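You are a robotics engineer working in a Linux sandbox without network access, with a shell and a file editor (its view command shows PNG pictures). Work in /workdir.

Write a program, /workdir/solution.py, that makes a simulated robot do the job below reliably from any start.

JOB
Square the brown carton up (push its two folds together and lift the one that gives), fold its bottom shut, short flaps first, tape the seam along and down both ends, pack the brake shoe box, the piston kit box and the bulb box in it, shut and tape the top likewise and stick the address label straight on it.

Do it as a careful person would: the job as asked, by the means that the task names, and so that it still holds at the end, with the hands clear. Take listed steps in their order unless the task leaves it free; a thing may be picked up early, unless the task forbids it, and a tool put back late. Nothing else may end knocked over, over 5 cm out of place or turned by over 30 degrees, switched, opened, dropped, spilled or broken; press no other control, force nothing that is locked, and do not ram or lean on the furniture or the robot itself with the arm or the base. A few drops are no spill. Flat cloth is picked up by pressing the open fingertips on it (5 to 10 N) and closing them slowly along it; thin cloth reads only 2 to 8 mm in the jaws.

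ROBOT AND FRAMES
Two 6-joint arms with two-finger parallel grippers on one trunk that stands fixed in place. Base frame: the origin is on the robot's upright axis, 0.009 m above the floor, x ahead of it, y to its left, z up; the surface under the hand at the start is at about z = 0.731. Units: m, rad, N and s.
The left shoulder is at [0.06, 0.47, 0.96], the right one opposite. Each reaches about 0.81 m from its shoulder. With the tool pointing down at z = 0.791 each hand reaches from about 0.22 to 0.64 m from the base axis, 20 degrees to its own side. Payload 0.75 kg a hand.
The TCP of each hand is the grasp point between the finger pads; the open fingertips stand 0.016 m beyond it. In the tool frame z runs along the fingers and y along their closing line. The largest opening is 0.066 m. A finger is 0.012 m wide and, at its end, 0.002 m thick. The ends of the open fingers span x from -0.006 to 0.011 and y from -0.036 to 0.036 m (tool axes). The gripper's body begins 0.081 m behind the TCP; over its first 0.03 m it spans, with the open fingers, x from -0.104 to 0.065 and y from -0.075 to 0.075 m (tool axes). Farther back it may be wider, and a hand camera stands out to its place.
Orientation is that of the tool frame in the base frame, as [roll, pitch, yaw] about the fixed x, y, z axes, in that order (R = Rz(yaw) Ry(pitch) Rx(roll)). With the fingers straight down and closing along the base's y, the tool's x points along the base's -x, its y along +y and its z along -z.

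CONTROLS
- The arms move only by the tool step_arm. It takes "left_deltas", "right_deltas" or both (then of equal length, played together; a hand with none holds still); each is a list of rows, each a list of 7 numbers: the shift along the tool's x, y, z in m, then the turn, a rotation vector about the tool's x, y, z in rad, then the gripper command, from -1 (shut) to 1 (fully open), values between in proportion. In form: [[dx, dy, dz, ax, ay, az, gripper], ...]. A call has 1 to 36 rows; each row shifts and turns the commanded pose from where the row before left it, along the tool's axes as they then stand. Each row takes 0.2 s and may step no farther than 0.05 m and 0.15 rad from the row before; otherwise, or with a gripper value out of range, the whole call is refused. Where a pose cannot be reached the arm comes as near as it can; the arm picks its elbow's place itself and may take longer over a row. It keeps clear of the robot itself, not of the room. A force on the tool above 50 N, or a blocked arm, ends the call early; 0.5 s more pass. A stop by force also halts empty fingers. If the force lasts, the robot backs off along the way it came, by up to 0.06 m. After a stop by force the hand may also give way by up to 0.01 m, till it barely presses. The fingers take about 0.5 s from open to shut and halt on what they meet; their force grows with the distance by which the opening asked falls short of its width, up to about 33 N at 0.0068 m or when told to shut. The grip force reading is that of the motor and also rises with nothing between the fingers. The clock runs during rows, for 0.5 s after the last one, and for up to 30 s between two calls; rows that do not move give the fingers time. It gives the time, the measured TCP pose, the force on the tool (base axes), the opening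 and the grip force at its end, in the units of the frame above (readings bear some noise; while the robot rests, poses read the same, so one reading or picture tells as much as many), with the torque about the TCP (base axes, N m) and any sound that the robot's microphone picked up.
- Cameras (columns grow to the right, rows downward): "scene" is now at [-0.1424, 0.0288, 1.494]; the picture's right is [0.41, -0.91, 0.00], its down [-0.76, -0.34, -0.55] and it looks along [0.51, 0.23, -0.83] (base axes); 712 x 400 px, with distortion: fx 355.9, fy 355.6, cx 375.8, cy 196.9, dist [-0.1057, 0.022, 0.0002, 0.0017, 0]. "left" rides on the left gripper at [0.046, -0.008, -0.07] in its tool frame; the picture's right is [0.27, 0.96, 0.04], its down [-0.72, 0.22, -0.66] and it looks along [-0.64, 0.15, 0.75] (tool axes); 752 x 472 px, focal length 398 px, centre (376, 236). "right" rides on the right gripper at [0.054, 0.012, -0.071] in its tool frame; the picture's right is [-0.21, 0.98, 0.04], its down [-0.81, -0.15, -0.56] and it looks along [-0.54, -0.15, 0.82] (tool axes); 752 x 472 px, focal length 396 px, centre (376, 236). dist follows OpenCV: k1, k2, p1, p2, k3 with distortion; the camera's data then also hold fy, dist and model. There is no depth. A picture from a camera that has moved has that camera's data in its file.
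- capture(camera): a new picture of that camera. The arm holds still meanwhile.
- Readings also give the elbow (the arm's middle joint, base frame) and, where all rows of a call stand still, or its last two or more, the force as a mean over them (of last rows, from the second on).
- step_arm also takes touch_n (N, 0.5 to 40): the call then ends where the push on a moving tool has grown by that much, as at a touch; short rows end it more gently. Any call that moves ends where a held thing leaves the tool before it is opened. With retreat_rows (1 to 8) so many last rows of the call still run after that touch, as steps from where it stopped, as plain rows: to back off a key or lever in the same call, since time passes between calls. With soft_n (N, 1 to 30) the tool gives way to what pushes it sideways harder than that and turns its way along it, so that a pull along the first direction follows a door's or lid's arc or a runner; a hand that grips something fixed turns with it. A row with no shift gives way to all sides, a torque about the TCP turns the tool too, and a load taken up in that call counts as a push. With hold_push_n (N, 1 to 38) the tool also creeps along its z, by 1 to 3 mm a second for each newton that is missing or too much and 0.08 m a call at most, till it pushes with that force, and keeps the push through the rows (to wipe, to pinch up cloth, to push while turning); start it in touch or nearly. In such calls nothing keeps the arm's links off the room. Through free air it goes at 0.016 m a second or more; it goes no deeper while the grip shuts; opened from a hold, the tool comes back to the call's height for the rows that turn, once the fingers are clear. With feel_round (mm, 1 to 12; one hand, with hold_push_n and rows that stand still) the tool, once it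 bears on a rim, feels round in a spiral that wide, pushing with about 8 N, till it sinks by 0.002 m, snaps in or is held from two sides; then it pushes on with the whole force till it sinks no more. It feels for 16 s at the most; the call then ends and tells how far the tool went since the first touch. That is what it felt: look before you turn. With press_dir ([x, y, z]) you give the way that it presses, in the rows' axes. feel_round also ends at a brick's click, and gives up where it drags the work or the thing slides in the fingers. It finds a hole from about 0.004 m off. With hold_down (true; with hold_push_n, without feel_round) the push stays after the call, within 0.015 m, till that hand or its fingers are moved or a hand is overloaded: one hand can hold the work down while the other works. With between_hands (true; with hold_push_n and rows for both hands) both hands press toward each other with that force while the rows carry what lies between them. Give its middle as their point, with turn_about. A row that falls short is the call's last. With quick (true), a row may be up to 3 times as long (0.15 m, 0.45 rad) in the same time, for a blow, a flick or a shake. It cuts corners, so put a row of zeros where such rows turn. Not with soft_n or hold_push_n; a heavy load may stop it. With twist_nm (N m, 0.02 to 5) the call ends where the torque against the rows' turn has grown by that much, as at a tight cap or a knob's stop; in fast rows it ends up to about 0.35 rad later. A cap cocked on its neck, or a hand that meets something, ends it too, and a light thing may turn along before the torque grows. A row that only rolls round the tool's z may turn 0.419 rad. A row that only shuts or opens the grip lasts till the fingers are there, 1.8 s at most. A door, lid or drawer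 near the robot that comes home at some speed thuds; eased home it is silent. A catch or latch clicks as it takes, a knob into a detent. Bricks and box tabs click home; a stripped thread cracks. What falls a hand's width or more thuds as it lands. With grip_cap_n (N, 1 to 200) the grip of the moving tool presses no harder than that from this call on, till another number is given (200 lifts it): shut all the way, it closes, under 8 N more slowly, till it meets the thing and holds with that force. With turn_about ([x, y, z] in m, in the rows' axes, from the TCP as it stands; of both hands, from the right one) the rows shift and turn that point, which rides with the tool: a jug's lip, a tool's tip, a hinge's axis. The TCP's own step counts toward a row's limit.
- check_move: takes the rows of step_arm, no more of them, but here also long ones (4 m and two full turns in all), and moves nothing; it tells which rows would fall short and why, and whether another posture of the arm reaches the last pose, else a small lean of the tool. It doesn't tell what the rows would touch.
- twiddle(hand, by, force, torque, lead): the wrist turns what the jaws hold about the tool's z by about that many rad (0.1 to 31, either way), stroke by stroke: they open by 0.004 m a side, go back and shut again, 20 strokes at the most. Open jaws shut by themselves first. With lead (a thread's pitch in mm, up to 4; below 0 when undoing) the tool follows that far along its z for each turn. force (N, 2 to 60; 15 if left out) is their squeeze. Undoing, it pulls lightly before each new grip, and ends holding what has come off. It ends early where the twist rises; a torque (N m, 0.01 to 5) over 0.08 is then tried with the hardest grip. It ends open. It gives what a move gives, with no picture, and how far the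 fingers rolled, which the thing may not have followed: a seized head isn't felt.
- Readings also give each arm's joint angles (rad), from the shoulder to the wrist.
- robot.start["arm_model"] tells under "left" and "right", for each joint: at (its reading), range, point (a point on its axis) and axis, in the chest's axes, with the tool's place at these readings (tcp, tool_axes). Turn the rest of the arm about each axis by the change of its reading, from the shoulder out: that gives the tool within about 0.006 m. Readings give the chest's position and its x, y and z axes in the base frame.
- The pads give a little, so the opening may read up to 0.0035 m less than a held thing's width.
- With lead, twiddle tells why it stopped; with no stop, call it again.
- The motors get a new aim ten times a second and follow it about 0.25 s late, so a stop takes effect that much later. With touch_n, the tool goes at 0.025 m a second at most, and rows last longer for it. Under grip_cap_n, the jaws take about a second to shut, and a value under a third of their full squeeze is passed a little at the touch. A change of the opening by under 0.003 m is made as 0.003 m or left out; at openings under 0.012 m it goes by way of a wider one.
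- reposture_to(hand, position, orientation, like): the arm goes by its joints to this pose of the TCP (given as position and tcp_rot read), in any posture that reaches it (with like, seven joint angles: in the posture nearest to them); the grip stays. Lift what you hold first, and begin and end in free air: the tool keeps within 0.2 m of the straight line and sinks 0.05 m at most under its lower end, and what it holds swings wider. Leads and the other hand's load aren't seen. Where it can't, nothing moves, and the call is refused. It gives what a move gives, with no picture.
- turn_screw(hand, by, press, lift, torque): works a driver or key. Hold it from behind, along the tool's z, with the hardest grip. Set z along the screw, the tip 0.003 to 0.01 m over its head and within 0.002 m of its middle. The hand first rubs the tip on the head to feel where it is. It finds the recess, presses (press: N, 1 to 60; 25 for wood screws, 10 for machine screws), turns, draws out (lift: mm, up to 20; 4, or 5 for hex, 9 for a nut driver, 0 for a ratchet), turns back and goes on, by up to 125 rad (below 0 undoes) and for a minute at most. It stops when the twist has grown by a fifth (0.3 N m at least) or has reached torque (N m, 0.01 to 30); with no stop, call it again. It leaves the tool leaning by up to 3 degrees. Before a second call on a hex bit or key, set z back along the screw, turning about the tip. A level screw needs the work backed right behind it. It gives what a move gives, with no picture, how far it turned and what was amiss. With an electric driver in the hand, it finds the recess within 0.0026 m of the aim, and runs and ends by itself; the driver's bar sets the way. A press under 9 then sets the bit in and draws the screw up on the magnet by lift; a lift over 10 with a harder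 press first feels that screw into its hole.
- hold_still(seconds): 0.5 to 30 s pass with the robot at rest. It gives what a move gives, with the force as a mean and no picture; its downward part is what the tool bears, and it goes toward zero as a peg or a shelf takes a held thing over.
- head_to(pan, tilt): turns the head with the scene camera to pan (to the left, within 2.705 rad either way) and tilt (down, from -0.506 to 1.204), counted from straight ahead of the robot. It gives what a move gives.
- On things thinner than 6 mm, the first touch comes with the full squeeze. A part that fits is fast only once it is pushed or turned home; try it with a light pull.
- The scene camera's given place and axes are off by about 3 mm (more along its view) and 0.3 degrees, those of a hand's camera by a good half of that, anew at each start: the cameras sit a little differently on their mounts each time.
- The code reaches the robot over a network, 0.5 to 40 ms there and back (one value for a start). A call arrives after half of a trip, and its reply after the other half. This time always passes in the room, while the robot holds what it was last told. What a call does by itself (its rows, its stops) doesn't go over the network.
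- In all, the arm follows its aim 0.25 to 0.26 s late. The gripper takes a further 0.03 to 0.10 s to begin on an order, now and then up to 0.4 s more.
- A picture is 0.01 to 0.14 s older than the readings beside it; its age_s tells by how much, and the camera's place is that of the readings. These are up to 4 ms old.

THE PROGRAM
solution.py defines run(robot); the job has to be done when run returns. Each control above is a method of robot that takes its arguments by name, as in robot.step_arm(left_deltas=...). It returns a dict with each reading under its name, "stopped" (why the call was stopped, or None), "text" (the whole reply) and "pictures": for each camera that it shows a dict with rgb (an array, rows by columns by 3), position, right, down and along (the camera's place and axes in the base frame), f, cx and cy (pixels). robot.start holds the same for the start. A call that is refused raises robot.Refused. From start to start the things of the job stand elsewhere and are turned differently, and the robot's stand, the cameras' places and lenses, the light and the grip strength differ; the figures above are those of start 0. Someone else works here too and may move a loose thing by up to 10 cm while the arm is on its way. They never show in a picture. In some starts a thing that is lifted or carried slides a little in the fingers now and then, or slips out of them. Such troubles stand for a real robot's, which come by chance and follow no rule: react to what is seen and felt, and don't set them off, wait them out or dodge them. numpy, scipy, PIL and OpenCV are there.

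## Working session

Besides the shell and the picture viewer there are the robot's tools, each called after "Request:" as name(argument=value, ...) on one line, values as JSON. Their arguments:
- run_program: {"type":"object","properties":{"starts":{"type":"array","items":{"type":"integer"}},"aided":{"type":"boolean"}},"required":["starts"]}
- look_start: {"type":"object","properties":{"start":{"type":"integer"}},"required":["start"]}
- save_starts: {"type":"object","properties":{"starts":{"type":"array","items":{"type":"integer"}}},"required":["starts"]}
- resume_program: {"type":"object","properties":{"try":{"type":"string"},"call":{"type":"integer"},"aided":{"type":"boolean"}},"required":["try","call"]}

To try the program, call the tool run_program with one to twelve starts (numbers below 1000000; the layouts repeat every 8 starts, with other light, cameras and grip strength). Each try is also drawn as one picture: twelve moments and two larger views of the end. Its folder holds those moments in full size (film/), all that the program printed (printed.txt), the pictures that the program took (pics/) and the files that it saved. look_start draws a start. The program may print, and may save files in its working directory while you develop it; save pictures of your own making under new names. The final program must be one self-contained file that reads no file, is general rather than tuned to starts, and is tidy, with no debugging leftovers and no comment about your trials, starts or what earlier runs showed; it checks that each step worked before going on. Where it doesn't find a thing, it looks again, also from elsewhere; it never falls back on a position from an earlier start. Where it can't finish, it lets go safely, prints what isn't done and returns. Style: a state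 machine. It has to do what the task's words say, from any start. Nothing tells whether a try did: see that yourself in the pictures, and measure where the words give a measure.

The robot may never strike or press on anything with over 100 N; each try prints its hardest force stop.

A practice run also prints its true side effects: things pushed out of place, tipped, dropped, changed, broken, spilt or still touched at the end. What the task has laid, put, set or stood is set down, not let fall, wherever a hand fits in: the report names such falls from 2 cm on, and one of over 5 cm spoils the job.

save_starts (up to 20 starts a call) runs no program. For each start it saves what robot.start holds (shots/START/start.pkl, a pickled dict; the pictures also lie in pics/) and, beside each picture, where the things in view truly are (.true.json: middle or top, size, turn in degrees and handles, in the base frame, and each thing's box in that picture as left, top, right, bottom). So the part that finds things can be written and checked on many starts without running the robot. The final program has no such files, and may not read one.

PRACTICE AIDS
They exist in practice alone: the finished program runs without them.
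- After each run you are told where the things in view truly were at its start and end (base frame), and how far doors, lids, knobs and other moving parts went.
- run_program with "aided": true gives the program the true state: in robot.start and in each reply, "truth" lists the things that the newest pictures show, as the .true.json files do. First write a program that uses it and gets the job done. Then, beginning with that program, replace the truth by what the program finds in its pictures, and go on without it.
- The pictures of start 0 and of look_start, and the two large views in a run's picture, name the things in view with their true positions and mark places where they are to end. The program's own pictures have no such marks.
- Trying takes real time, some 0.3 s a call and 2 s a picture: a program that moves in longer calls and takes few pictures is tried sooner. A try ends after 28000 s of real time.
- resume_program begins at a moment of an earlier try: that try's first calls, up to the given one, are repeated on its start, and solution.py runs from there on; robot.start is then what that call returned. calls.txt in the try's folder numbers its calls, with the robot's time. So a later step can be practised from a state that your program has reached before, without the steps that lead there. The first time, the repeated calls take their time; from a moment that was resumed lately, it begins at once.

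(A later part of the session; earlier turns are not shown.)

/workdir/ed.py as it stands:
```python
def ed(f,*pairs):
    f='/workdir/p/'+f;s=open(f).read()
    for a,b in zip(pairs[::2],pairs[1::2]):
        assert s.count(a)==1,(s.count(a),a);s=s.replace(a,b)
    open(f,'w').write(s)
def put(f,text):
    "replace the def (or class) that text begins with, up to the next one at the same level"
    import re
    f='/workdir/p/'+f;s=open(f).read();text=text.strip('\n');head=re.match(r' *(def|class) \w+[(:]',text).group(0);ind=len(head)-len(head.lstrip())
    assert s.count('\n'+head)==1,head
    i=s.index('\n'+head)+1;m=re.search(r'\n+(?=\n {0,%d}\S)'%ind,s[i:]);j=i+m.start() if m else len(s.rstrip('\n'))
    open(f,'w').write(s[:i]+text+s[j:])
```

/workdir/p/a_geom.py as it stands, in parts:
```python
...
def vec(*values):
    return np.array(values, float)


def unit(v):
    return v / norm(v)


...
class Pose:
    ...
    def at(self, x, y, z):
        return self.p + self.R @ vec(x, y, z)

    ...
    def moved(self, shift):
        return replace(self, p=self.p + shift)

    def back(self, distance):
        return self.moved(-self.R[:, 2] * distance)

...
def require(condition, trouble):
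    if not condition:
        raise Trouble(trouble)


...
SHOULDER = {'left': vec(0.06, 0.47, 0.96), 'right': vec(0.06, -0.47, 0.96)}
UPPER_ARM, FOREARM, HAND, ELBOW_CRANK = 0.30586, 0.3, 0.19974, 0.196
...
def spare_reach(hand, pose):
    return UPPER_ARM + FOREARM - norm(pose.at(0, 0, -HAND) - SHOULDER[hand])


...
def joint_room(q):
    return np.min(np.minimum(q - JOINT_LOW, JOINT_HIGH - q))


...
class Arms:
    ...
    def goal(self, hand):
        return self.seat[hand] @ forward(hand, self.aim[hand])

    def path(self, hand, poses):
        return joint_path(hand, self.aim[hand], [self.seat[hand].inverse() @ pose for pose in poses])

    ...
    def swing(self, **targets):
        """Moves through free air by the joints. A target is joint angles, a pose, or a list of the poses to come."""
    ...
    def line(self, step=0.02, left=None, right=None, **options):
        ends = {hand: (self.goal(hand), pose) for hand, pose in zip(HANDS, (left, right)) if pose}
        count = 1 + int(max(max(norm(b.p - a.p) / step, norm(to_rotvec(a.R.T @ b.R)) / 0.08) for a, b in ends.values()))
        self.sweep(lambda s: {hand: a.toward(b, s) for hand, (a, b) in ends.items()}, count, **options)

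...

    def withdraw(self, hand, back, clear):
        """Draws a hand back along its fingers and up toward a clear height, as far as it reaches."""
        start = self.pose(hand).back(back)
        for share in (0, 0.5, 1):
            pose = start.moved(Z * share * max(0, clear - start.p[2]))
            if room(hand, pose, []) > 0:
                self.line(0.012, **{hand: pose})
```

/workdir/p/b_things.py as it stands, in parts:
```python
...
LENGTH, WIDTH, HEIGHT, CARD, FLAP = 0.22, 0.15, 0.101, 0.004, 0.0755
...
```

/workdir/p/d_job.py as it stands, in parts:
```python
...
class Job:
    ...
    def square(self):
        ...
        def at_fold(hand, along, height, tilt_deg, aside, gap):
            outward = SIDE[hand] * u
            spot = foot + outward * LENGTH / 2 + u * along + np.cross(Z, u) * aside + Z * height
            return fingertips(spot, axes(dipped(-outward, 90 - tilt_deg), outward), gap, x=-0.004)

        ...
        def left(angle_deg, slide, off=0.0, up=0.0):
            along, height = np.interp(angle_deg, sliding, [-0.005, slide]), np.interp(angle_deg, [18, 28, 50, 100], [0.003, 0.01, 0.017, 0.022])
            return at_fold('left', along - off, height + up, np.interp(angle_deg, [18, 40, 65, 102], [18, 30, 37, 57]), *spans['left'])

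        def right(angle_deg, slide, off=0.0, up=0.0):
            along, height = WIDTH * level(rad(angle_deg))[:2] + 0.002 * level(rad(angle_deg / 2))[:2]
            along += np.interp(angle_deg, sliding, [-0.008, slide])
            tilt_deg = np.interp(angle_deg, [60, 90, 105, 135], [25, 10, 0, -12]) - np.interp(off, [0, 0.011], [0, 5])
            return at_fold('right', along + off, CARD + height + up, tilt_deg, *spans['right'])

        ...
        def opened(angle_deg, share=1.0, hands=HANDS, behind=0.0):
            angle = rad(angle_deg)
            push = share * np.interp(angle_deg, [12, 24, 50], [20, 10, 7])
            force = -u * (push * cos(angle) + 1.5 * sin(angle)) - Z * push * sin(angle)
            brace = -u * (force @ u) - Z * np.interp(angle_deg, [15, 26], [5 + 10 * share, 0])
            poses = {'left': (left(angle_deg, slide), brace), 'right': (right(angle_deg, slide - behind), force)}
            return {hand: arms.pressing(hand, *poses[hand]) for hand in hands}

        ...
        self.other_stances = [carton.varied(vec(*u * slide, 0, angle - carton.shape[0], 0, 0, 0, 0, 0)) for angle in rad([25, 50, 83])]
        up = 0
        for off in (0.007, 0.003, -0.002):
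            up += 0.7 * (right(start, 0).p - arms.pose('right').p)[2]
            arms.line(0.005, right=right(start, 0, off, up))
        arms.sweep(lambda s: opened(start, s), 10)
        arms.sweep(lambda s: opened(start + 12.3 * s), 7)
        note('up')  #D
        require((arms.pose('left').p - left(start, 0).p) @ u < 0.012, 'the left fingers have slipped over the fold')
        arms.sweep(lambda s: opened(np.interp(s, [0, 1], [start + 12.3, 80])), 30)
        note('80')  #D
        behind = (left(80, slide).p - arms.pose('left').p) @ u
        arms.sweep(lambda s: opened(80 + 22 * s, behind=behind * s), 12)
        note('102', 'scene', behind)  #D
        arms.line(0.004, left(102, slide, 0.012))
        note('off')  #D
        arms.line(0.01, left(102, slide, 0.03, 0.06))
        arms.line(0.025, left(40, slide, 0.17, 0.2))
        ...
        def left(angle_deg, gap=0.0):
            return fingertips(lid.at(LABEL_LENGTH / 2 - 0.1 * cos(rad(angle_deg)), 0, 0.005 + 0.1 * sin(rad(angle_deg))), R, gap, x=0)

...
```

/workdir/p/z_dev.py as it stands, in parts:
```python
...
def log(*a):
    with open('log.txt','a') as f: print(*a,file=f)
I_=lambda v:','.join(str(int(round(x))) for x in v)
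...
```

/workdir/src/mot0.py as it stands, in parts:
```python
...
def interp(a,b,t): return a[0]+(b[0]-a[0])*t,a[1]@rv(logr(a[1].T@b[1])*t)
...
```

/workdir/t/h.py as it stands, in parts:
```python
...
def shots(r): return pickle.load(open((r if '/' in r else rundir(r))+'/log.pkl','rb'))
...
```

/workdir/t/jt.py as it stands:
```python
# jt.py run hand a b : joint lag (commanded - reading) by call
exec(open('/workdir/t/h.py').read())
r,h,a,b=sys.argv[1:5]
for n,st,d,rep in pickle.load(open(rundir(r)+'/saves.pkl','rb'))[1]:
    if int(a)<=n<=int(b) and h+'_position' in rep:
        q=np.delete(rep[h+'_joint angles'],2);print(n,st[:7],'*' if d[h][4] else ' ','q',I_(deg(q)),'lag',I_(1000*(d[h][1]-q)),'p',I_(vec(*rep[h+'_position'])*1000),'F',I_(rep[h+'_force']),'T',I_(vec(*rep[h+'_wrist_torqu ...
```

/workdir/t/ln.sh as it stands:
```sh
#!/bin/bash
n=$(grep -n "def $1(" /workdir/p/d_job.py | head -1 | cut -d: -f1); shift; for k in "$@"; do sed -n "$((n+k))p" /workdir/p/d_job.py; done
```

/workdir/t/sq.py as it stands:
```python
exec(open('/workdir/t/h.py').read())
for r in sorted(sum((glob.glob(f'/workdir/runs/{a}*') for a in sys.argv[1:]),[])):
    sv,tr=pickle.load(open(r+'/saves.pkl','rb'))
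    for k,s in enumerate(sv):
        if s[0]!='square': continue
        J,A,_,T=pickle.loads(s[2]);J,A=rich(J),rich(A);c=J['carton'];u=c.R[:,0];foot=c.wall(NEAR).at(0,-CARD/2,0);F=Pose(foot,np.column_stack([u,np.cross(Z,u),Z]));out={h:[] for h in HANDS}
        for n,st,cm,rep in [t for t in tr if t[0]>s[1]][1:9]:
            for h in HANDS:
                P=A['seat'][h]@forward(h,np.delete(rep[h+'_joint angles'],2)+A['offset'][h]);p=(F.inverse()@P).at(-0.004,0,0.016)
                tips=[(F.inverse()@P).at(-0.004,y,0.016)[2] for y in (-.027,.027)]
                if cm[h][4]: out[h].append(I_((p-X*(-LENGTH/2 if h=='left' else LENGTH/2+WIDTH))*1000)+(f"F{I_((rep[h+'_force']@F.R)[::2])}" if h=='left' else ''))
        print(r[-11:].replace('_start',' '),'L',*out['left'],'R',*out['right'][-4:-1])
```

```bash
cd /workdir && export OPENBLAS_NUM_THREADS=1 && python3 t/sq.py 116; ./LS 116
```

```text
116 30 L -3,0,5F-9,6 -3,0,6F-2,9 -4,0,5F-18,18 -4,0,5F-20,16 55,2,20F-3,0 R -6,-11,11 -6,-10,12 -10,-13,39
116 39 L -4,0,4F-9,5 -4,0,4F-1,13 -3,-1,4F-26,17 32,-23,6F-3,15 R -6,-10,11 -7,-9,12 -24,-15,44
116 39 L -3,3,9F0,2 -4,0,4F10,4 -2,-2,4F-11,12 19,-18,6F-11,6 R -8,-13,11 -8,-11,11 -24,-15,44
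116 39 L -4,-2,5F-10,4 -3,0,6F11,11 -2,-3,4F-19,18 -1,-2,5F-4,18 65,-5,22F11,-6 R -6,-15,10 -7,-17,10 -25,-24,43
116 39 L -3,1,5F8,9 -4,0,5F13,11 -3,-1,6F-30,18 -3,-1,5F-8,19 38,-2,15F6,-7 R -6,-18,10 -9,-16,10 -13,-18,41
116_start30: == 4 true_up call 84 t=162
116_start39: == 13 true_up call 154 t=302
13:  [23] TROUBLE the left fingers have slipped over the fold |
22:  [26] TROUBLE the left fingers have slipped over the fold |
37:  [30] TROUBLE the carton has sprung back |
```

```bash
cd /workdir && export OPENBLAS_NUM_THREADS=1 && cat > /tmp/e.py <<'E'
from ed import *
ed('d_job.py',"return at_fold('right', along + off, CARD + height + up, tilt_deg","return at_fold('right', along + off, np.interp(angle_deg, [10, 40], [0, CARD]) + height + up, tilt_deg",
"[5 + 10 * share, 0]","[5 + 6 * share, 0]",
"""        require((arms.pose('left').p - left(start, 0).p) @ u < 0.012, 'the left fingers have slipped over the fold')
""","""        given = arms.pose('left').p - left(start + 12.3, slide).p - arms.pose('right').p + right(start + 12.3, slide).p
        log('  given', given @ u)  #D
        require(given @ u < 0.011, 'the fingers have slipped off a fold')
""")
put('a_geom.py','''    def withdraw(self, hand, back, clear):
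        """Draws a hand back along its fingers and up to a clear height, nearer to its shoulder if it must."""
        start = self.pose(hand).back(back)
        for share in (0, 0.25, 0.5, 1):
            pose = start.moved(Z * share * max(0, clear - start.p[2]))
            inward = unit(SHOULDER[hand] - pose.at(0, 0, -HAND))
            pose = pose.moved(inward * max(0, 0.025 - spare_reach(hand, pose)))
            if joint_room(self.path(hand, [pose])) > 0:
                self.line(0.012, **{hand: pose})
        while self.goal(hand).p[2] < clear - 0.03 and self.aim[hand][1] > -0.5:
            self.swing(**{hand: self.aim[hand] - vec(0, 0.15, 0, 0, 0, 0)})
''')
E
python3 - < /tmp/e.py; python3 t/jt.py 116_start39 left 60 68 | cut -c1-120; ./mk2 -q -r 116_start39 -i 1 -stop stand
```

```text
60 recover * q 44,59,49,21,63,-71 lag -1,-53,-4,2,3,2 p 453,-1,788 F 14,-14,-5 T 10,1,-4 w52.9 g0
61 recover * q 44,52,37,19,80,-64 lag 2,-45,-22,4,7,3 p 452,-3,916 F 4,-3,-3 T -17,-8,2 w52.9 g0
62 recover * q 13,51,37,19,80,-65 lag 1,-31,-26,2,9,8 p 641,269,924 F -6,1,-5 T -4,-24,7 w52.9 g0
63 recover * q 25,-12,92,0,99,23 lag 5,-24,-4,-8,5,8 p 327,346,1122 F 8,-3,4 T -14,-20,-4 w52.9 g0
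64 recover * q 25,-13,92,0,99,23 lag 5,-20,-6,-6,5,8 p 327,346,1122 F 9,-3,4 T -8,-1,-2 w66.1 g0
67 square * q 45,63,32,16,74,-62 lag 2,1,-33,3,15,1 p 467,-18,831 F 5,-4,3 T 20,11,-3 w52.9 g0
resume 116_start39 call 45 square
```

Request:
resume_program(try="116_start39", call=45, aided=true)

```text
start 39: the program ran to its end; ended at 125 s after 21 calls; force stops 0; side effects: none; picture: runs/117_start39/film.png
truly, at the start (base frame, m): brown carton middle [0.45, -0.101, 0.735], turned -104.0 degrees; brake shoe box middle [0.383, 0.111, 0.753], turned -89.0 degrees; brown carton inside top [0.406, -0.091, 0.812], turned -104.0 degrees; piston kit box middle [0.535, 0.115, 0.755], turned 61.0 degrees; bulb box middle [0.459, 0.134, 0.751], turned 67.0 degrees; address label middle [0.654, 0.095, 0.808], turned -104.0 degrees; brown carton left bottom flap middle [0.376, -0.047, 0.742], turned to 0.0 degrees (shut 90.0, open 0.0); brown carton back bottom flap middle [0.327, -0.225, 0.744], turned to 0.0 degrees (shut 90.0, open 0.0); brown carton left wall middle [0.458, -0.067, 0.742], turned to 2.0 degrees (shut 90.0, open 0.0); brown carton back wall middle [0.413, -0.247, 0.744], turned to 178.0 degrees (shut 90.0, open 0.0); brown carton front bottom flap middle [0.363, -0.08, 0.735], turned to 0.0 degrees (shut 90.0, open 0.0); label feeder middle [0.679, 0.088, 0.771], turned -104.0 degrees; brown carton left top flap middle [0.54, -0.088, 0.742], turned to 0.0 degrees (shut 90.0, open 0.0); brown carton back top flap middle [0.499, -0.269, 0.744], turned to 0.0 degrees (shut 90.0, open 0.0); brown carton front top flap middle [0.536, -0.123, 0.735], turned to 0.0 degrees (shut 90.0, open 0.0)
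truly, at the end (base frame, m): brown carton middle [0.434, -0.168, 0.735], turned -104.0 degrees; brake shoe box middle [0.383, 0.111, 0.753], turned -89.0 degrees; piston kit box middle [0.535, 0.115, 0.755], turned 61.0 degrees; bulb box middle [0.459, 0.134, 0.751], turned 67.0 degrees; address label middle [0.654, 0.095, 0.808], turned -104.0 degrees; brown carton back bottom flap middle [0.34, -0.178, 0.885], turned to 0.0 degrees (shut 90.0, open 0.0); brown carton back wall middle [0.426, -0.199, 0.885], turned to 102.5 degrees (shut 90.0, open 0.0); brown carton right bottom flap middle [0.32, -0.271, 0.809], turned to 0.0 degrees (shut 90.0, open 0.0); brown carton right wall middle [0.403, -0.292, 0.81], turned to 77.5 degrees (shut 90.0, open 0.0); brown carton back top flap middle [0.512, -0.221, 0.885], turned to 0.1 degrees (shut 90.0, open 0.0); brown carton right top flap middle [0.485, -0.312, 0.809], turned to 0.0 degrees (shut 90.0, open 0.0); red tape gun middle [0.416, -0.52, 0.762], turned -116.0 degrees; brown carton left bottom flap middle [0.374, -0.054, 0.81], turned to -0.0 degrees (shut 90.0, open 0.0); brown carton left wall middle [0.457, -0.075, 0.81], turned to 77.5 degrees (shut 90.0, open 0.0); brown carton front bottom flap middle [0.348, -0.146, 0.735], turned to -0.0 degrees (shut 90.0, open 0.0)
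truly, parts that move: brown carton left bottom flap turns from 90 (shut) to 0 (open) degrees: 0 at the start, 0 to 0 on the way, -0 at the end; brown carton back bottom flap turns from 90 (shut) to 0 (open) degrees: 0 at the start, 0 to 0 on the way, 0 at the end; brown carton left wall turns from 90 (shut) to 0 (open) degrees: 2 at the start, 2 to 134.4 on the way, 77.5 at the end; brown carton back wall turns from 90 (shut) to 0 (open) degrees: 178 at the start, 45.6 to 178 on the way, 102.5 at the end; brown carton front bottom flap turns from 90 (shut) to 0 (open) degrees: 0 at the start, 0 to 0 on the way, -0 at the end; brown carton left top flap turns from 90 (shut) to 0 (open) degrees: 0 at the start, 0 to 0 on the way, 0 at the end; brown carton back top flap turns from 90 (shut) to 0 (open) degrees: 0 at the start, 0 to 0.1 on the way, 0.1 at the end; brown carton front top flap turns from 90 (shut) to 0 (open) degrees: 0 at the start, 0 to 0.5 on the way, 0.5 at the end
```

```bash
cd /workdir && export OPENBLAS_NUM_THREADS=1 && python3 t/sq.py 117; grep given runs/117*/log.txt; cat > /tmp/e.py <<'E'
exec(open('/workdir/t/h.py').read())
for l in shots('116_start39')[22:]: print(l['n'],*[I_(vec(*t['centre'])*1000) for t in l['truth'] if t['name'] in('address label','piston kit box')],end=' | ')
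E
python3 /tmp/e.py; echo; python3 t/jt.py 116_start39 left 78 84 | cut -c1-120
```

```text
117 39 L -3,1,4F-1,6 -3,1,4F1,12 -3,1,5F-20,12 -2,0,5F-16,12 68,0,18F0,1 R -7,-8,7 -7,-9,7 -11,-11,36
  given 0.0022124863532083103
46 535,115,755 654,95,808 | 48 535,115,755 654,95,808 | 65 535,115,755 654,95,808 | 66 535,115,755 654,95,808 | 68 535,115,755 654,95,808 | 84 572,167,755 627,154,770 | 85 572,167,755 627,154,770 | 87 572,167,755 627,154,770 | 104 572,167,755 627,154,770 | 115 572,167,755 627,154,770 | 116 572,167,755 627,154,770 | 118 572,167,755 627,154,770 | 135 572,167,755 627,154,770 | 136 572,167,755 627,154,770 | 137 572,167,755 627,154,770 | 141 572,167,755 627,154,770 | 154 572,167,755 627,154,770 | 
78 recover   q 47,69,35,19,65,-64 lag 17,-2,-7,10,2,-5 p 444,-35,753 F -8,12,6 T 6,-13,13 w53.2 g0
79 recover   q 47,69,35,19,65,-64 lag 17,-2,-7,10,2,-5 p 444,-35,753 F -7,13,6 T 7,-7,9 w53.2 g0
80 recover * q 46,63,40,19,67,-65 lag -4,-57,-2,3,-1,1 p 448,-21,788 F 10,-10,-5 T -17,-13,6 w52.9 g0
81 recover * q 14,62,41,19,67,-66 lag -2,-36,-16,-1,5,5 p 651,262,796 F 13,-4,-2 T 11,14,-7 w52.9 g0
82 recover * q 25,-13,92,0,99,24 lag 3,-22,-2,-1,5,3 p 328,346,1122 F 8,-3,4 T -17,-19,-3 w52.9 g0
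83 recover * q 25,-13,92,0,99,24 lag 3,-22,-2,-1,2,3 p 327,346,1122 F 7,-2,2 T -8,-23,0 w66.1 g0
```

```bash
cd /workdir; ./mk2 -t 3 -q
```

```text
(no output)
```

Request:
run_program(starts=[37,39,42,43,44,46,48,49], aided=true)

```text
start 37: the program ran to its end; ended at 224 s after 130 calls; force stops 2, the hardest at 50 N; side effects: none; picture: runs/118_start37/film.png
truly, at the start (base frame, m): brown carton middle [0.446, -0.056, 0.748], turned -101.0 degrees; brake shoe box middle [0.664, 0.099, 0.766], turned 97.0 degrees; brown carton inside top [0.402, -0.047, 0.825], turned -101.0 degrees; piston kit box middle [0.432, 0.139, 0.768], turned 97.0 degrees; bulb box middle [0.569, 0.195, 0.764], turned -89.0 degrees; address label middle [0.741, 0.217, 0.822], turned -128.0 degrees; brown carton back bottom flap middle [0.329, -0.185, 0.757], turned to 0.0 degrees (shut 90.0, open 0.0); brown carton back wall middle [0.416, -0.203, 0.757], turned to 178.0 degrees (shut 90.0, open 0.0); brown carton front bottom flap middle [0.359, -0.038, 0.748], turned to 0.0 degrees (shut 90.0, open 0.0); brown carton left bottom flap middle [0.369, -0.005, 0.755], turned to 0.0 degrees (shut 90.0, open 0.0); brown carton left wall middle [0.453, -0.022, 0.755], turned to 2.0 degrees (shut 90.0, open 0.0); brown carton back top flap middle [0.503, -0.22, 0.757], turned to 0.0 degrees (shut 90.0, open 0.0); brown carton front top flap middle [0.533, -0.074, 0.748], turned to 0.0 degrees (shut 90.0, open 0.0); brown carton left top flap middle [0.536, -0.038, 0.755], turned to 0.0 degrees (shut 90.0, open 0.0); red tape gun middle [0.481, -0.432, 0.776], turned 28.0 degrees
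truly, at the end (base frame, m): brake shoe box middle [0.664, 0.099, 0.766], turned 97.0 degrees; brown carton inside top [0.524, -0.051, 0.825], turned -101.0 degrees; piston kit box middle [0.432, 0.139, 0.768], turned 97.0 degrees; bulb box middle [0.572, 0.2, 0.764], turned -87.0 degrees; address label middle [0.741, 0.217, 0.822], turned -128.0 degrees; red tape gun middle [0.482, -0.433, 0.776], turned 27.0 degrees; brown carton right bottom flap middle [0.448, -0.224, 0.751], turned to 0.8 degrees (shut 90.0, open 0.0); brown carton back bottom flap middle [0.451, -0.189, 0.758], turned to -0.8 degrees (shut 90.0, open 0.0); brown carton back wall middle [0.538, -0.207, 0.757], turned to 178.0 degrees (shut 90.0, open 0.0)
truly, parts that move: brown carton back bottom flap turns from 90 (shut) to 0 (open) degrees: 0 at the start, -0.8 to 0.2 on the way, -0.8 at the end; brown carton back wall turns from 90 (shut) to 0 (open) degrees: 178 at the start, 177.9 to 178 on the way, 178 at the end; brown carton front bottom flap turns from 90 (shut) to 0 (open) degrees: 0 at the start, 0 to 0.8 on the way, 0.4 at the end; brown carton left bottom flap turns from 90 (shut) to 0 (open) degrees: 0 at the start, -0.9 to 0.1 on the way, -0.4 at the end; brown carton left wall turns from 90 (shut) to 0 (open) degrees: 2 at the start, 2 to 2.1 on the way, 2 at the end; brown carton back top flap turns from 90 (shut) to 0 (open) degrees: 0 at the start, -0.1 to 0.7 on the way, -0.1 at the end; brown carton front top flap turns from 90 (shut) to 0 (open) degrees: 0 at the start, 0 to 0.7 on the way, 0.1 at the end; brown carton left top flap turns from 90 (shut) to 0 (open) degrees: 0 at the start, -0.9 to 0.3 on the way, 0.3 at the end
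square: stopped in row 6 (left hand): the arm was blocked (hand on something outside); the commanded pose is now the measured one
square: stopped in row 4 (right hand): the force on the tool passed its limit at 50 N (the readings are from after the stop); the commanded pose is now the measured one
square: stopped in row 7 (right hand): the force on the tool passed its limit at 50 N (the readings are from after the stop); the commanded pose is now the measured one
square: the left hand cannot reach that far

start 39: the program ran to its end; ended at 1276 s after 655 calls; force stops 0; side effects: pa label is still touched; picture: runs/118_start39/film.png
truly, at the start (base frame, m): brown carton middle [0.45, -0.101, 0.735], turned -104.0 degrees; brake shoe box middle [0.383, 0.111, 0.753], turned -89.0 degrees; brown carton inside top [0.406, -0.091, 0.812], turned -104.0 degrees; piston kit box middle [0.535, 0.115, 0.755], turned 61.0 degrees; bulb box middle [0.459, 0.134, 0.751], turned 67.0 degrees; address label middle [0.654, 0.095, 0.808], turned -104.0 degrees; brown carton left bottom flap middle [0.376, -0.047, 0.742], turned to 0.0 degrees (shut 90.0, open 0.0); brown carton back bottom flap middle [0.327, -0.225, 0.744], turned to 0.0 degrees (shut 90.0, open 0.0); brown carton left wall middle [0.458, -0.067, 0.742], turned to 2.0 degrees (shut 90.0, open 0.0); brown carton back wall middle [0.413, -0.247, 0.744], turned to 178.0 degrees (shut 90.0, open 0.0); brown carton front bottom flap middle [0.363, -0.08, 0.735], turned to 0.0 degrees (shut 90.0, open 0.0); label feeder middle [0.679, 0.088, 0.771], turned -104.0 degrees; brown carton left top flap middle [0.54, -0.088, 0.742], turned to 0.0 degrees (shut 90.0, open 0.0); brown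 carton back top flap middle [0.499, -0.269, 0.744], turned to 0.0 degrees (shut 90.0, open 0.0); brown carton front top flap middle [0.536, -0.123, 0.735], turned to 0.0 degrees (shut 90.0, open 0.0)
truly, at the end (base frame, m): address label middle [0.324, 0.364, 1.066], turned 91.0 degrees; brown carton right top flap middle [0.46, -0.193, 0.832], turned to 89.7 degrees (shut 90.0, open 0.0); brown carton back top flap middle [0.39, -0.149, 0.836], turned to 90.1 degrees (shut 90.0, open 0.0); brown carton back wall middle [0.357, -0.169, 0.786], turned to 90.4 degrees (shut 90.0, open 0.0); brown carton right wall middle [0.479, -0.226, 0.786], turned to 89.6 degrees (shut 90.0, open 0.0); brown carton front top flap middle [0.456, -0.11, 0.836], turned to 90.0 degrees (shut 90.0, open 0.0); brown carton left top flap middle [0.386, -0.066, 0.832], turned to 89.7 degrees (shut 90.0, open 0.0); red tape gun middle [0.42, -0.508, 0.762], turned -116.0 degrees
truly, parts that move: brown carton left bottom flap turns from 90 (shut) to 0 (open) degrees: 0 at the start, -0.1 to 127.8 on the way, 89.7 at the end; brown carton back bottom flap turns from 90 (shut) to 0 (open) degrees: 0 at the start, -0.3 to 90.3 on the way, 90 at the end; brown carton left wall turns from 90 (shut) to 0 (open) degrees: 2 at the start, 2 to 134.5 on the way, 89.6 at the end; brown carton back wall turns from 90 (shut) to 0 (open) degrees: 178 at the start, 45.5 to 178 on the way, 90.4 at the end; brown carton front bottom flap turns from 90 (shut) to 0 (open) degrees: 0 at the start, 0 to 90.3 on the way, 90 at the end; brown carton left top flap turns from 90 (shut) to 0 (open) degrees: 0 at the start, 0 to 121.2 on the way, 89.7 at the end; brown carton back top flap turns from 90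 (shut) to 0 (open) degrees: 0 at the start, -1.7 to 90.3 on the way, 90.1 at the end; brown carton front top flap turns from 90 (shut) to 0 (open) degrees: 0 at the start, -1.3 to 90.3 on the way, 90 at the end
check_label: the label does not lie straight on the lid
check_label: the label does not lie straight on the lid
check_label: the label does not lie straight on the lid
check_label: the label does not lie straight on the lid

start 42: the program ran to its end; ended at 1206 s after 610 calls; force stops 0; side effects: pa label on the floor; pa piston on the floor; picture: runs/118_start42/film.png
truly, at the start (base frame, m): brown carton middle [0.442, -0.044, 0.735], turned -92.0 degrees; brake shoe box middle [0.481, 0.22, 0.755], turned -77.0 degrees; brown carton inside top [0.398, -0.042, 0.812], turned -92.0 degrees; piston kit box middle [0.571, 0.183, 0.756], turned -102.0 degrees; bulb box middle [0.65, 0.227, 0.753], turned -93.0 degrees; address label middle [0.742, 0.218, 0.809], turned -97.0 degrees; brown carton back bottom flap middle [0.347, -0.19, 0.744], turned to 0.0 degrees (shut 90.0, open 0.0); brown carton front bottom flap middle [0.353, -0.04, 0.735], turned to 0.0 degrees (shut 90.0, open 0.0); brown carton left bottom flap middle [0.359, -0.005, 0.742], turned to 0.0 degrees (shut 90.0, open 0.0); brown carton back wall middle [0.436, -0.194, 0.744], turned to 178.0 degrees (shut 90.0, open 0.0); brown carton left wall middle [0.444, -0.009, 0.742], turned to 2.0 degrees (shut 90.0, open 0.0); brown carton back top flap middle [0.525, -0.197, 0.744], turned to 0.0 degrees (shut 90.0, open 0.0); brown carton front top flap middle [0.531, -0.048, 0.735], turned to 0.0 degrees (shut 90.0, open 0.0); brown carton left top flap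 middle [0.529, -0.012, 0.742], turned to 0.0 degrees (shut 90.0, open 0.0); label feeder middle [0.767, 0.215, 0.771], turned -97.0 degrees
truly, at the end (base frame, m): 
truly, parts that move: brown carton back bottom flap turns from 90 (shut) to 0 (open) degrees: 0 at the start, 0 to 90.3 on the way, 90 at the end; brown carton front bottom flap turns from 90 (shut) to 0 (open) degrees: 0 at the start, -0.2 to 90.3 on the way, 90 at the end; brown carton left bottom flap turns from 90 (shut) to 0 (open) degrees: 0 at the start, 0 to 128.8 on the way, 89.8 at the end; brown carton back wall turns from 90 (shut) to 0 (open) degrees: 178 at the start, 45 to 178 on the way, 88.5 at the end; brown carton left wall turns from 90 (shut) to 0 (open) degrees: 2 at the start, 2 to 135 on the way, 91.5 at the end; brown carton back top flap turns from 90 (shut) to 0 (open) degrees: 0 at the start, -1.8 to 90.3 on the way, 90.2 at the end; brown carton front top flap turns from 90 (shut) to 0 (open) degrees: 0 at the start, -0.6 to 90.3 on the way, 90.3 at the end; brown carton left top flap turns from 90 (shut) to 0 (open) degrees: 0 at the start, 0 to 122.2 on the way, 90 at the end
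tip_over: the carton has not come to its place
rub_label: the carton is not to be seen as it should stand
rub_label: the carton is not to be seen as it should stand
rub_label: the carton is not to be seen as it should stand

start 43: the program ran to its end; ended at 1166 s after 571 calls; force stops 0; side effects: none; picture: runs/118_start43/film.png
truly, at the start (base frame, m): brown carton middle [0.428, 0.043, 0.735], turned -87.0 degrees; brake shoe box middle [0.302, 0.265, 0.755], turned -77.0 degrees; brown carton inside top [0.383, 0.041, 0.811], turned -87.0 degrees; piston kit box middle [0.388, 0.317, 0.757], turned -77.0 degrees; bulb box middle [0.465, 0.276, 0.753], turned -92.0 degrees; address label middle [0.573, 0.283, 0.808], turned -82.0 degrees; brown carton front bottom flap middle [0.339, 0.038, 0.735], turned to 0.0 degrees (shut 90.0, open 0.0); brown carton left bottom flap middle [0.341, 0.074, 0.741], turned to 0.0 degrees (shut 90.0, open 0.0); brown carton back bottom flap middle [0.348, -0.111, 0.744], turned to 0.0 degrees (shut 90.0, open 0.0); brown carton left wall middle [0.426, 0.078, 0.741], turned to 2.0 degrees (shut 90.0, open 0.0); brown carton back wall middle [0.436, -0.106, 0.744], turned to 178.0 degrees (shut 90.0, open 0.0); brown carton left top flap middle [0.511, 0.083, 0.741], turned to 0.0 degrees (shut 90.0, open 0.0); brown carton front top flap middle [0.517, 0.048, 0.735], turned to 0.0 degrees (shut 90.0, open 0.0); brown carton back top flap middle [0.525, -0.101, 0.744], turned to 0.0 degrees (shut 90.0, open 0.0); label feeder middle [0.598, 0.287, 0.77], turned -82.0 degrees; carton leaflet middle [0.701, -0.019, 0.866], turned -90.0 degrees
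truly, at the end (base frame, m): address label middle [0.405, -0.09, 0.838], turned -146.0 degrees; brown carton right top flap middle [0.448, -0.152, 0.832], turned to 89.9 degrees (shut 90.0, open 0.0); brown carton back top flap middle [0.375, -0.113, 0.836], turned to 90.2 degrees (shut 90.0, open 0.0); brown carton back wall middle [0.344, -0.135, 0.785], turned to 90.5 degrees (shut 90.0, open 0.0); brown carton right wall middle [0.47, -0.183, 0.785], turned to 89.5 degrees (shut 90.0, open 0.0); brown carton front top flap middle [0.438, -0.068, 0.836], turned to 90.3 degrees (shut 90.0, open 0.0); red tape gun middle [0.513, -0.35, 0.762], turned -6.0 degrees; brown carton left top flap middle [0.365, -0.03, 0.832], turned to 89.9 degrees (shut 90.0, open 0.0)
truly, parts that move: brown carton front bottom flap turns from 90 (shut) to 0 (open) degrees: 0 at the start, 0 to 90.3 on the way, 90 at the end; brown carton left bottom flap turns from 90 (shut) to 0 (open) degrees: 0 at the start, 0 to 129.8 on the way, 89.9 at the end; brown carton back bottom flap turns from 90 (shut) to 0 (open) degrees: 0 at the start, -0.1 to 90.3 on the way, 90 at the end; brown carton left wall turns from 90 (shut) to 0 (open) degrees: 2 at the start, 2 to 135 on the way, 89.5 at the end; brown carton back wall turns from 90 (shut) to 0 (open) degrees: 178 at the start, 45 to 178 on the way, 90.5 at the end; brown carton left top flap turns from 90 (shut) to 0 (open) degrees: 0 at the start, 0 to 121.6 on the way, 89.9 at the end; brown carton front top flap turns from 90 (shut) to 0 (open) degrees: 0 at the start, -1.1 to 90.3 on the way, 90.3 at the end; brown carton back top flap turns from 90 (shut) to 0 (open) degrees: 0 at the start, -2 to 90.3 on the way, 90.2 at the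 end
square: stopped in row 31 (right hand): the arm was blocked (hand on something outside); the commanded pose is now the measured one

start 44: the program ran to its end; ended at 1237 s after 615 calls; force stops 2, the hardest at 61 N; side effects: none; picture: runs/118_start44/film.png
truly, at the start (base frame, m): brown carton middle [0.413, -0.099, 0.747], turned -83.0 degrees; brake shoe box middle [0.404, 0.141, 0.767], turned -93.0 degrees; brown carton inside top [0.369, -0.105, 0.824], turned -83.0 degrees; piston kit box middle [0.57, 0.072, 0.769], turned 48.0 degrees; bulb box middle [0.506, 0.171, 0.765], turned 95.0 degrees; address label middle [0.685, 0.166, 0.82], turned -104.0 degrees; brown carton left bottom flap middle [0.324, -0.075, 0.754], turned to 0.0 degrees (shut 90.0, open 0.0); brown carton front bottom flap middle [0.325, -0.11, 0.747], turned to 0.0 degrees (shut 90.0, open 0.0); brown carton back bottom flap middle [0.344, -0.259, 0.756], turned to 0.0 degrees (shut 90.0, open 0.0); brown carton left wall middle [0.408, -0.064, 0.754], turned to 2.0 degrees (shut 90.0, open 0.0); brown carton back wall middle [0.432, -0.248, 0.756], turned to 178.0 degrees (shut 90.0, open 0.0); brown carton left top flap middle [0.493, -0.054, 0.754], turned to 0.0 degrees (shut 90.0, open 0.0); brown carton front top flap middle [0.501, -0.088, 0.747], turned to 0.0 degrees (shut 90.0, open 0.0); brown carton back top flap middle [0.52, -0.237, 0.756], turned to 0.0 degrees (shut 90.0, open 0.0); red tape gun middle [0.387, -0.441, 0.774], turned -45.0 degrees; label feeder middle [0.711, 0.159, 0.783], turned -104.0 degrees
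truly, at the end (base frame, m): address label middle [0.417, -0.114, 0.85], turned -146.0 degrees; brown carton back top flap middle [0.386, -0.135, 0.848], turned to 90.2 degrees (shut 90.0, open 0.0); brown carton right top flap middle [0.458, -0.174, 0.844], turned to 90.0 degrees (shut 90.0, open 0.0); red tape gun middle [0.373, -0.444, 0.774], turned -46.0 degrees; brown carton back wall middle [0.354, -0.156, 0.798], turned to 90.5 degrees (shut 90.0, open 0.0); brown carton right wall middle [0.48, -0.206, 0.798], turned to 89.5 degrees (shut 90.0, open 0.0); brown carton front top flap middle [0.45, -0.091, 0.848], turned to 90.3 degrees (shut 90.0, open 0.0); brown carton left top flap middle [0.377, -0.052, 0.844], turned to 90.0 degrees (shut 90.0, open 0.0)
truly, parts that move: brown carton left bottom flap turns from 90 (shut) to 0 (open) degrees: 0 at the start, 0 to 128.3 on the way, 89.8 at the end; brown carton front bottom flap turns from 90 (shut) to 0 (open) degrees: 0 at the start, -0.3 to 90.3 on the way, 90 at the end; brown carton back bottom flap turns from 90 (shut) to 0 (open) degrees: 0 at the start, -1.1 to 90.3 on the way, 90 at the end; brown carton left wall turns from 90 (shut) to 0 (open) degrees: 2 at the start, 2 to 135 on the way, 89.5 at the end; brown carton back wall turns from 90 (shut) to 0 (open) degrees: 178 at the start, 45 to 178 on the way, 90.5 at the end; brown carton left top flap turns from 90 (shut) to 0 (open) degrees: 0 at the start, 0 to 122.1 on the way, 90 at the end; brown carton front top flap turns from 90 (shut) to 0 (open) degrees: 0 at the start, -0.9 to 90.3 on the way, 90.3 at the end; brown carton back top flap turns from 90 (shut) to 0 (open) degrees: 0 at the start, -3.3 to 90.3 on the way, 90.2 at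 the end
square: stopped in row 17 (left hand): the force on the tool passed its limit at 61 N (the readings are from after the stop); the commanded pose is now the measured one
take_gun: stopped in row 1 (right hand): the force on the tool passed its limit at 50 N (the readings are from after the stop); the commanded pose is now the measured one

start 46: the program ran to its end; ended at 1217 s after 606 calls; force stops 0; side effects: none; picture: runs/118_start46/film.png
truly, at the start (base frame, m): brown carton middle [0.451, -0.105, 0.737], turned -105.0 degrees; brake shoe box middle [0.476, 0.147, 0.758], turned 62.0 degrees; brown carton inside top [0.408, -0.094, 0.814], turned -105.0 degrees; piston kit box middle [0.391, 0.169, 0.759], turned 65.0 degrees; bulb box middle [0.555, 0.093, 0.756], turned -115.0 degrees; address label middle [0.657, 0.089, 0.81], turned -105.0 degrees; brown carton front bottom flap middle [0.365, -0.082, 0.737], turned to 0.0 degrees (shut 90.0, open 0.0); brown carton left bottom flap middle [0.378, -0.049, 0.744], turned to 0.0 degrees (shut 90.0, open 0.0); brown carton back bottom flap middle [0.327, -0.227, 0.746], turned to 0.0 degrees (shut 90.0, open 0.0); brown carton left wall middle [0.46, -0.071, 0.744], turned to 2.0 degrees (shut 90.0, open 0.0); brown carton back wall middle [0.413, -0.25, 0.746], turned to 178.0 degrees (shut 90.0, open 0.0); label feeder middle [0.682, 0.083, 0.773], turned -105.0 degrees; brown carton left top flap middle [0.542, -0.092, 0.744], turned to 0.0 degrees (shut 90.0, open 0.0); brown carton front top flap middle [0.537, -0.127, 0.737], turned to 0.0 degrees (shut 90.0, open 0.0); brown carton back top flap middle [0.499, -0.272, 0.746], turned to 0.0 degrees (shut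 90.0, open 0.0)
truly, at the end (base frame, m): address label middle [0.387, -0.092, 0.84], turned -147.0 degrees; brown carton right top flap middle [0.445, -0.179, 0.834], turned to 90.0 degrees (shut 90.0, open 0.0); brown carton back top flap middle [0.372, -0.137, 0.838], turned to 90.2 degrees (shut 90.0, open 0.0); brown carton back wall middle [0.339, -0.157, 0.788], turned to 89.5 degrees (shut 90.0, open 0.0); brown carton right wall middle [0.465, -0.211, 0.788], turned to 90.5 degrees (shut 90.0, open 0.0); brown carton front top flap middle [0.438, -0.097, 0.838], turned to 90.3 degrees (shut 90.0, open 0.0); red tape gun middle [0.406, -0.478, 0.764], turned -30.0 degrees; brown carton left top flap middle [0.365, -0.055, 0.834], turned to 90.0 degrees (shut 90.0, open 0.0)
truly, parts that move: brown carton front bottom flap turns from 90 (shut) to 0 (open) degrees: 0 at the start, -0.3 to 90.3 on the way, 90 at the end; brown carton left bottom flap turns from 90 (shut) to 0 (open) degrees: 0 at the start, 0 to 130.1 on the way, 89.8 at the end; brown carton back bottom flap turns from 90 (shut) to 0 (open) degrees: 0 at the start, -0.3 to 90.3 on the way, 90 at the end; brown carton left wall turns from 90 (shut) to 0 (open) degrees: 2 at the start, 2 to 135 on the way, 90.5 at the end; brown carton back wall turns from 90 (shut) to 0 (open) degrees: 178 at the start, 45 to 178 on the way, 89.5 at the end; brown carton left top flap turns from 90 (shut) to 0 (open) degrees: 0 at the start, 0 to 121.6 on the way, 90 at the end; brown carton front top flap turns from 90 (shut) to 0 (open) degrees: 0 at the start, -0.5 to 90.3 on the way, 90.3 at the end; brown carton back top flap turns from 90 (shut) to 0 (open) degrees: 0 at the start, -1.6 to 90.3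 on the way, 90.2 at the end
pick_box: the brake shoe box has moved
pick_box: the brake shoe box has moved
pick_box: the brake shoe box has moved

start 48: the program ran to its end; ended at 883 s after 442 calls; force stops 0; side effects: pa carton back bottom is still touched; pa carton front bottom is still touched; pa gun is still touched; picture: runs/118_start48/film.png
truly, at the start (base frame, m): brake shoe box middle [0.369, 0.165, 0.751], turned -101.0 degrees; brown carton inside top [0.407, -0.068, 0.81], turned -102.0 degrees; piston kit box middle [0.481, 0.194, 0.752], turned -119.0 degrees; bulb box middle [0.538, 0.12, 0.749], turned -104.0 degrees; address label middle [0.648, 0.125, 0.806], turned -102.0 degrees; brown carton back bottom flap middle [0.333, -0.205, 0.742], turned to 0.0 degrees (shut 90.0, open 0.0); brown carton front bottom flap middle [0.364, -0.059, 0.733], turned to 0.0 degrees (shut 90.0, open 0.0); brown carton left bottom flap middle [0.375, -0.025, 0.74], turned to 0.0 degrees (shut 90.0, open 0.0); label feeder middle [0.674, 0.12, 0.769], turned -102.0 degrees; brown carton back wall middle [0.42, -0.224, 0.742], turned to 178.0 degrees (shut 90.0, open 0.0); brown carton left wall middle [0.459, -0.043, 0.74], turned to 2.0 degrees (shut 90.0, open 0.0); brown carton back top flap middle [0.506, -0.243, 0.742], turned to 0.0 degrees (shut 90.0, open 0.0); brown carton left top flap middle [0.542, -0.061, 0.74], turned to 0.0 degrees (shut 90.0, open 0.0); brown carton front top flap middle [0.538, -0.096, 0.733], turned to 0.0 degrees (shut 90.0, open 0.0)
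truly, at the end (base frame, m): brown carton middle [0.345, -0.159, 0.858], turned -55.0 degrees; brake shoe box middle [0.369, 0.165, 0.751], turned -101.0 degrees; brown carton inside top [0.408, -0.115, 0.902], turned -55.0 degrees; piston kit box middle [0.481, 0.194, 0.752], turned -119.0 degrees; bulb box middle [0.538, 0.12, 0.749], turned -104.0 degrees; brown carton left bottom flap middle [0.366, -0.055, 0.904], turned to 90.0 degrees (shut 90.0, open 0.0); brown carton back bottom flap middle [0.441, -0.094, 0.908], turned to 90.3 degrees (shut 90.0, open 0.0); brown carton front bottom flap middle [0.376, -0.137, 0.908], turned to 90.3 degrees (shut 90.0, open 0.0); brown carton left wall middle [0.345, -0.024, 0.858], turned to 89.4 degrees (shut 90.0, open 0.0); red tape gun middle [0.561, -0.333, 1.025], turned 101.0 degrees; brown carton back wall middle [0.472, -0.072, 0.858], turned to 90.6 degrees (shut 90.0, open 0.0); brown carton left top flap middle [0.345, -0.024, 0.773], turned to -0.0 degrees (shut 90.0, open 0.0); brown carton front top flap middle [0.346, -0.158, 0.769], turned to 2.2 degrees (shut 90.0, open 0.0); carton leaflet middle [0.722, -0.213, 0.864], turned -102.0 degrees; label feeder middle [0.674, 0.12, 0.769], turned -102.0 degrees
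truly, parts that move: brown carton back bottom flap turns from 90 (shut) to 0 (open) degrees: 0 at the start, 0 to 90.3 on the way, 90.3 at the end; brown carton front bottom flap turns from 90 (shut) to 0 (open) degrees: 0 at the start, 0 to 90.3 on the way, 90.3 at the end; brown carton left bottom flap turns from 90 (shut) to 0 (open) degrees: 0 at the start, 0 to 129 on the way, 90 at the end; brown carton back wall turns from 90 (shut) to 0 (open) degrees: 178 at the start, 45 to 178 on the way, 90.6 at the end; brown carton left wall turns from 90 (shut) to 0 (open) degrees: 2 at the start, 2 to 135 on the way, 89.4 at the end; brown carton back top flap turns from 90 (shut) to 0 (open) degrees: 0 at the start, -2 to 2.8 on the way, -0.8 at the end; brown carton left top flap turns from 90 (shut) to 0 (open) degrees: 0 at the start, 0 to 0 on the way, -0 at the end; brown carton front top flap turns from 90 (shut) to 0 (open) degrees: 0 at the start, -1.5 to 3.2 on the way, 2.2 at the end
check_tape: the tape does not run along the whole seam and down both ends
tape: the tape gun does not hang straight in the jaws
check_tape: the tape does not run along the whole seam and down both ends
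tape: the tape gun does not hang straight in the jaws

start 49: the program ran to its end; ended at 239 s after 142 calls; force stops 4, the hardest at 74 N; side effects: pa carton right is still touched; pa carton left is still touched; picture: runs/118_start49/film.png
truly, at the start (base frame, m): brown carton middle [0.342, 0.053, 0.75], turned -64.0 degrees; brake shoe box middle [0.297, 0.317, 0.769], turned -70.0 degrees; brown carton inside top [0.302, 0.033, 0.827], turned -64.0 degrees; piston kit box middle [0.38, 0.297, 0.77], turned -79.0 degrees; bulb box middle [0.448, 0.305, 0.767], turned -91.0 degrees; address label middle [0.546, 0.308, 0.824], turned -106.0 degrees; brown carton back wall middle [0.408, -0.082, 0.759], turned to 178.0 degrees (shut 90.0, open 0.0); brown carton back bottom flap middle [0.328, -0.121, 0.759], turned to 0.0 degrees (shut 90.0, open 0.0); brown carton left wall middle [0.326, 0.084, 0.757], turned to 2.0 degrees (shut 90.0, open 0.0); brown carton front bottom flap middle [0.262, 0.014, 0.75], turned to 0.0 degrees (shut 90.0, open 0.0); brown carton left bottom flap middle [0.25, 0.047, 0.757], turned to 0.0 degrees (shut 90.0, open 0.0); brown carton back top flap middle [0.488, -0.042, 0.759], turned to 0.0 degrees (shut 90.0, open 0.0); brown carton front top flap middle [0.422, 0.092, 0.75], turned to 0.0 degrees (shut 90.0, open 0.0); brown carton left top flap middle [0.403, 0.122, 0.757], turned to 0.0 degrees (shut 90.0, open 0.0); carton leaflet middle [0.689, -0.02, 0.881], turned -89.0 degrees; label feeder middle [0.571, 0.301, 0.786], turned -106.0 degrees
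truly, at the end (base frame, m): brake shoe box middle [0.297, 0.317, 0.769], turned -70.0 degrees; brown carton inside top [0.282, 0.074, 0.849], turned -64.0 degrees; piston kit box middle [0.38, 0.297, 0.77], turned -79.0 degrees; bulb box middle [0.448, 0.305, 0.767], turned -91.0 degrees; address label middle [0.546, 0.308, 0.824], turned -106.0 degrees; brown carton left wall middle [0.315, 0.112, 0.774], turned to 2.0 degrees (shut 90.0, open 0.0); brown carton right wall middle [0.41, -0.082, 0.817], turned to 2.0 degrees (shut 90.0, open 0.0); brown carton left bottom flap middle [0.239, 0.074, 0.772], turned to 0.0 degrees (shut 90.0, open 0.0); brown carton left top flap middle [0.391, 0.15, 0.776], turned to 0.1 degrees (shut 90.0, open 0.0); brown carton right top flap middle [0.486, -0.044, 0.819], turned to 0.0 degrees (shut 90.0, open 0.0); brown carton back wall middle [0.394, -0.05, 0.816], turned to 178.0 degrees (shut 90.0, open 0.0); brown carton right bottom flap middle [0.334, -0.12, 0.816], turned to 0.2 degrees (shut 90.0, open 0.0); brown carton front bottom flap middle [0.251, 0.041, 0.773], turned to 0.1 degrees (shut 90.0, open 0.0); brown carton front top flap middle [0.41, 0.119, 0.777], turned to 0.2 degrees (shut 90.0, open 0.0); brown carton back top flap middle [0.473, -0.011, 0.818], turned to 0.3 degrees (shut 90.0, open 0.0); brown carton back bottom flap middle [0.314, -0.089, 0.814], turned to 0.2 degrees (shut 90.0, open 0.0)
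truly, parts that move: brown carton back wall turns from 90 (shut) to 0 (open) degrees: 178 at the start, 178 to 178 on the way, 178 at the end; brown carton back bottom flap turns from 90 (shut) to 0 (open) degrees: 0 at the start, 0 to 0.5 on the way, 0.2 at the end; brown carton left wall turns from 90 (shut) to 0 (open) degrees: 2 at the start, 2 to 2.1 on the way, 2 at the end; brown carton front bottom flap turns from 90 (shut) to 0 (open) degrees: 0 at the start, 0 to 0.1 on the way, 0.1 at the end; brown carton left bottom flap turns from 90 (shut) to 0 (open) degrees: 0 at the start, 0 to 0.3 on the way, 0 at the end; brown carton back top flap turns from 90 (shut) to 0 (open) degrees: 0 at the start, 0 to 0.4 on the way, 0.3 at the end; brown carton front top flap turns from 90 (shut) to 0 (open) degrees: 0 at the start, 0 to 0.2 on the way, 0.2 at the end; brown carton left top flap turns from 90 (shut) to 0 (open) degrees: 0 at the start, 0 to 0.4 on the way, 0.1 at the end
square: stopped in row 12 (left hand): the force on the tool passed its limit at 62 N (the readings are from after the stop); the commanded pose is now the measured one
square: stopped in row 12 (left hand): the force on the tool passed its limit at 67 N (the readings are from after the stop); the commanded pose is now the measured one
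square: stopped in row 12 (left hand): the force on the tool passed its limit at 70 N (the readings are from after the stop); the commanded pose is now the measured one
square: stopped in row 12 (left hand): the force on the tool passed its limit at 74 N (the readings are from after the stop); the commanded pose is now the measured one
```

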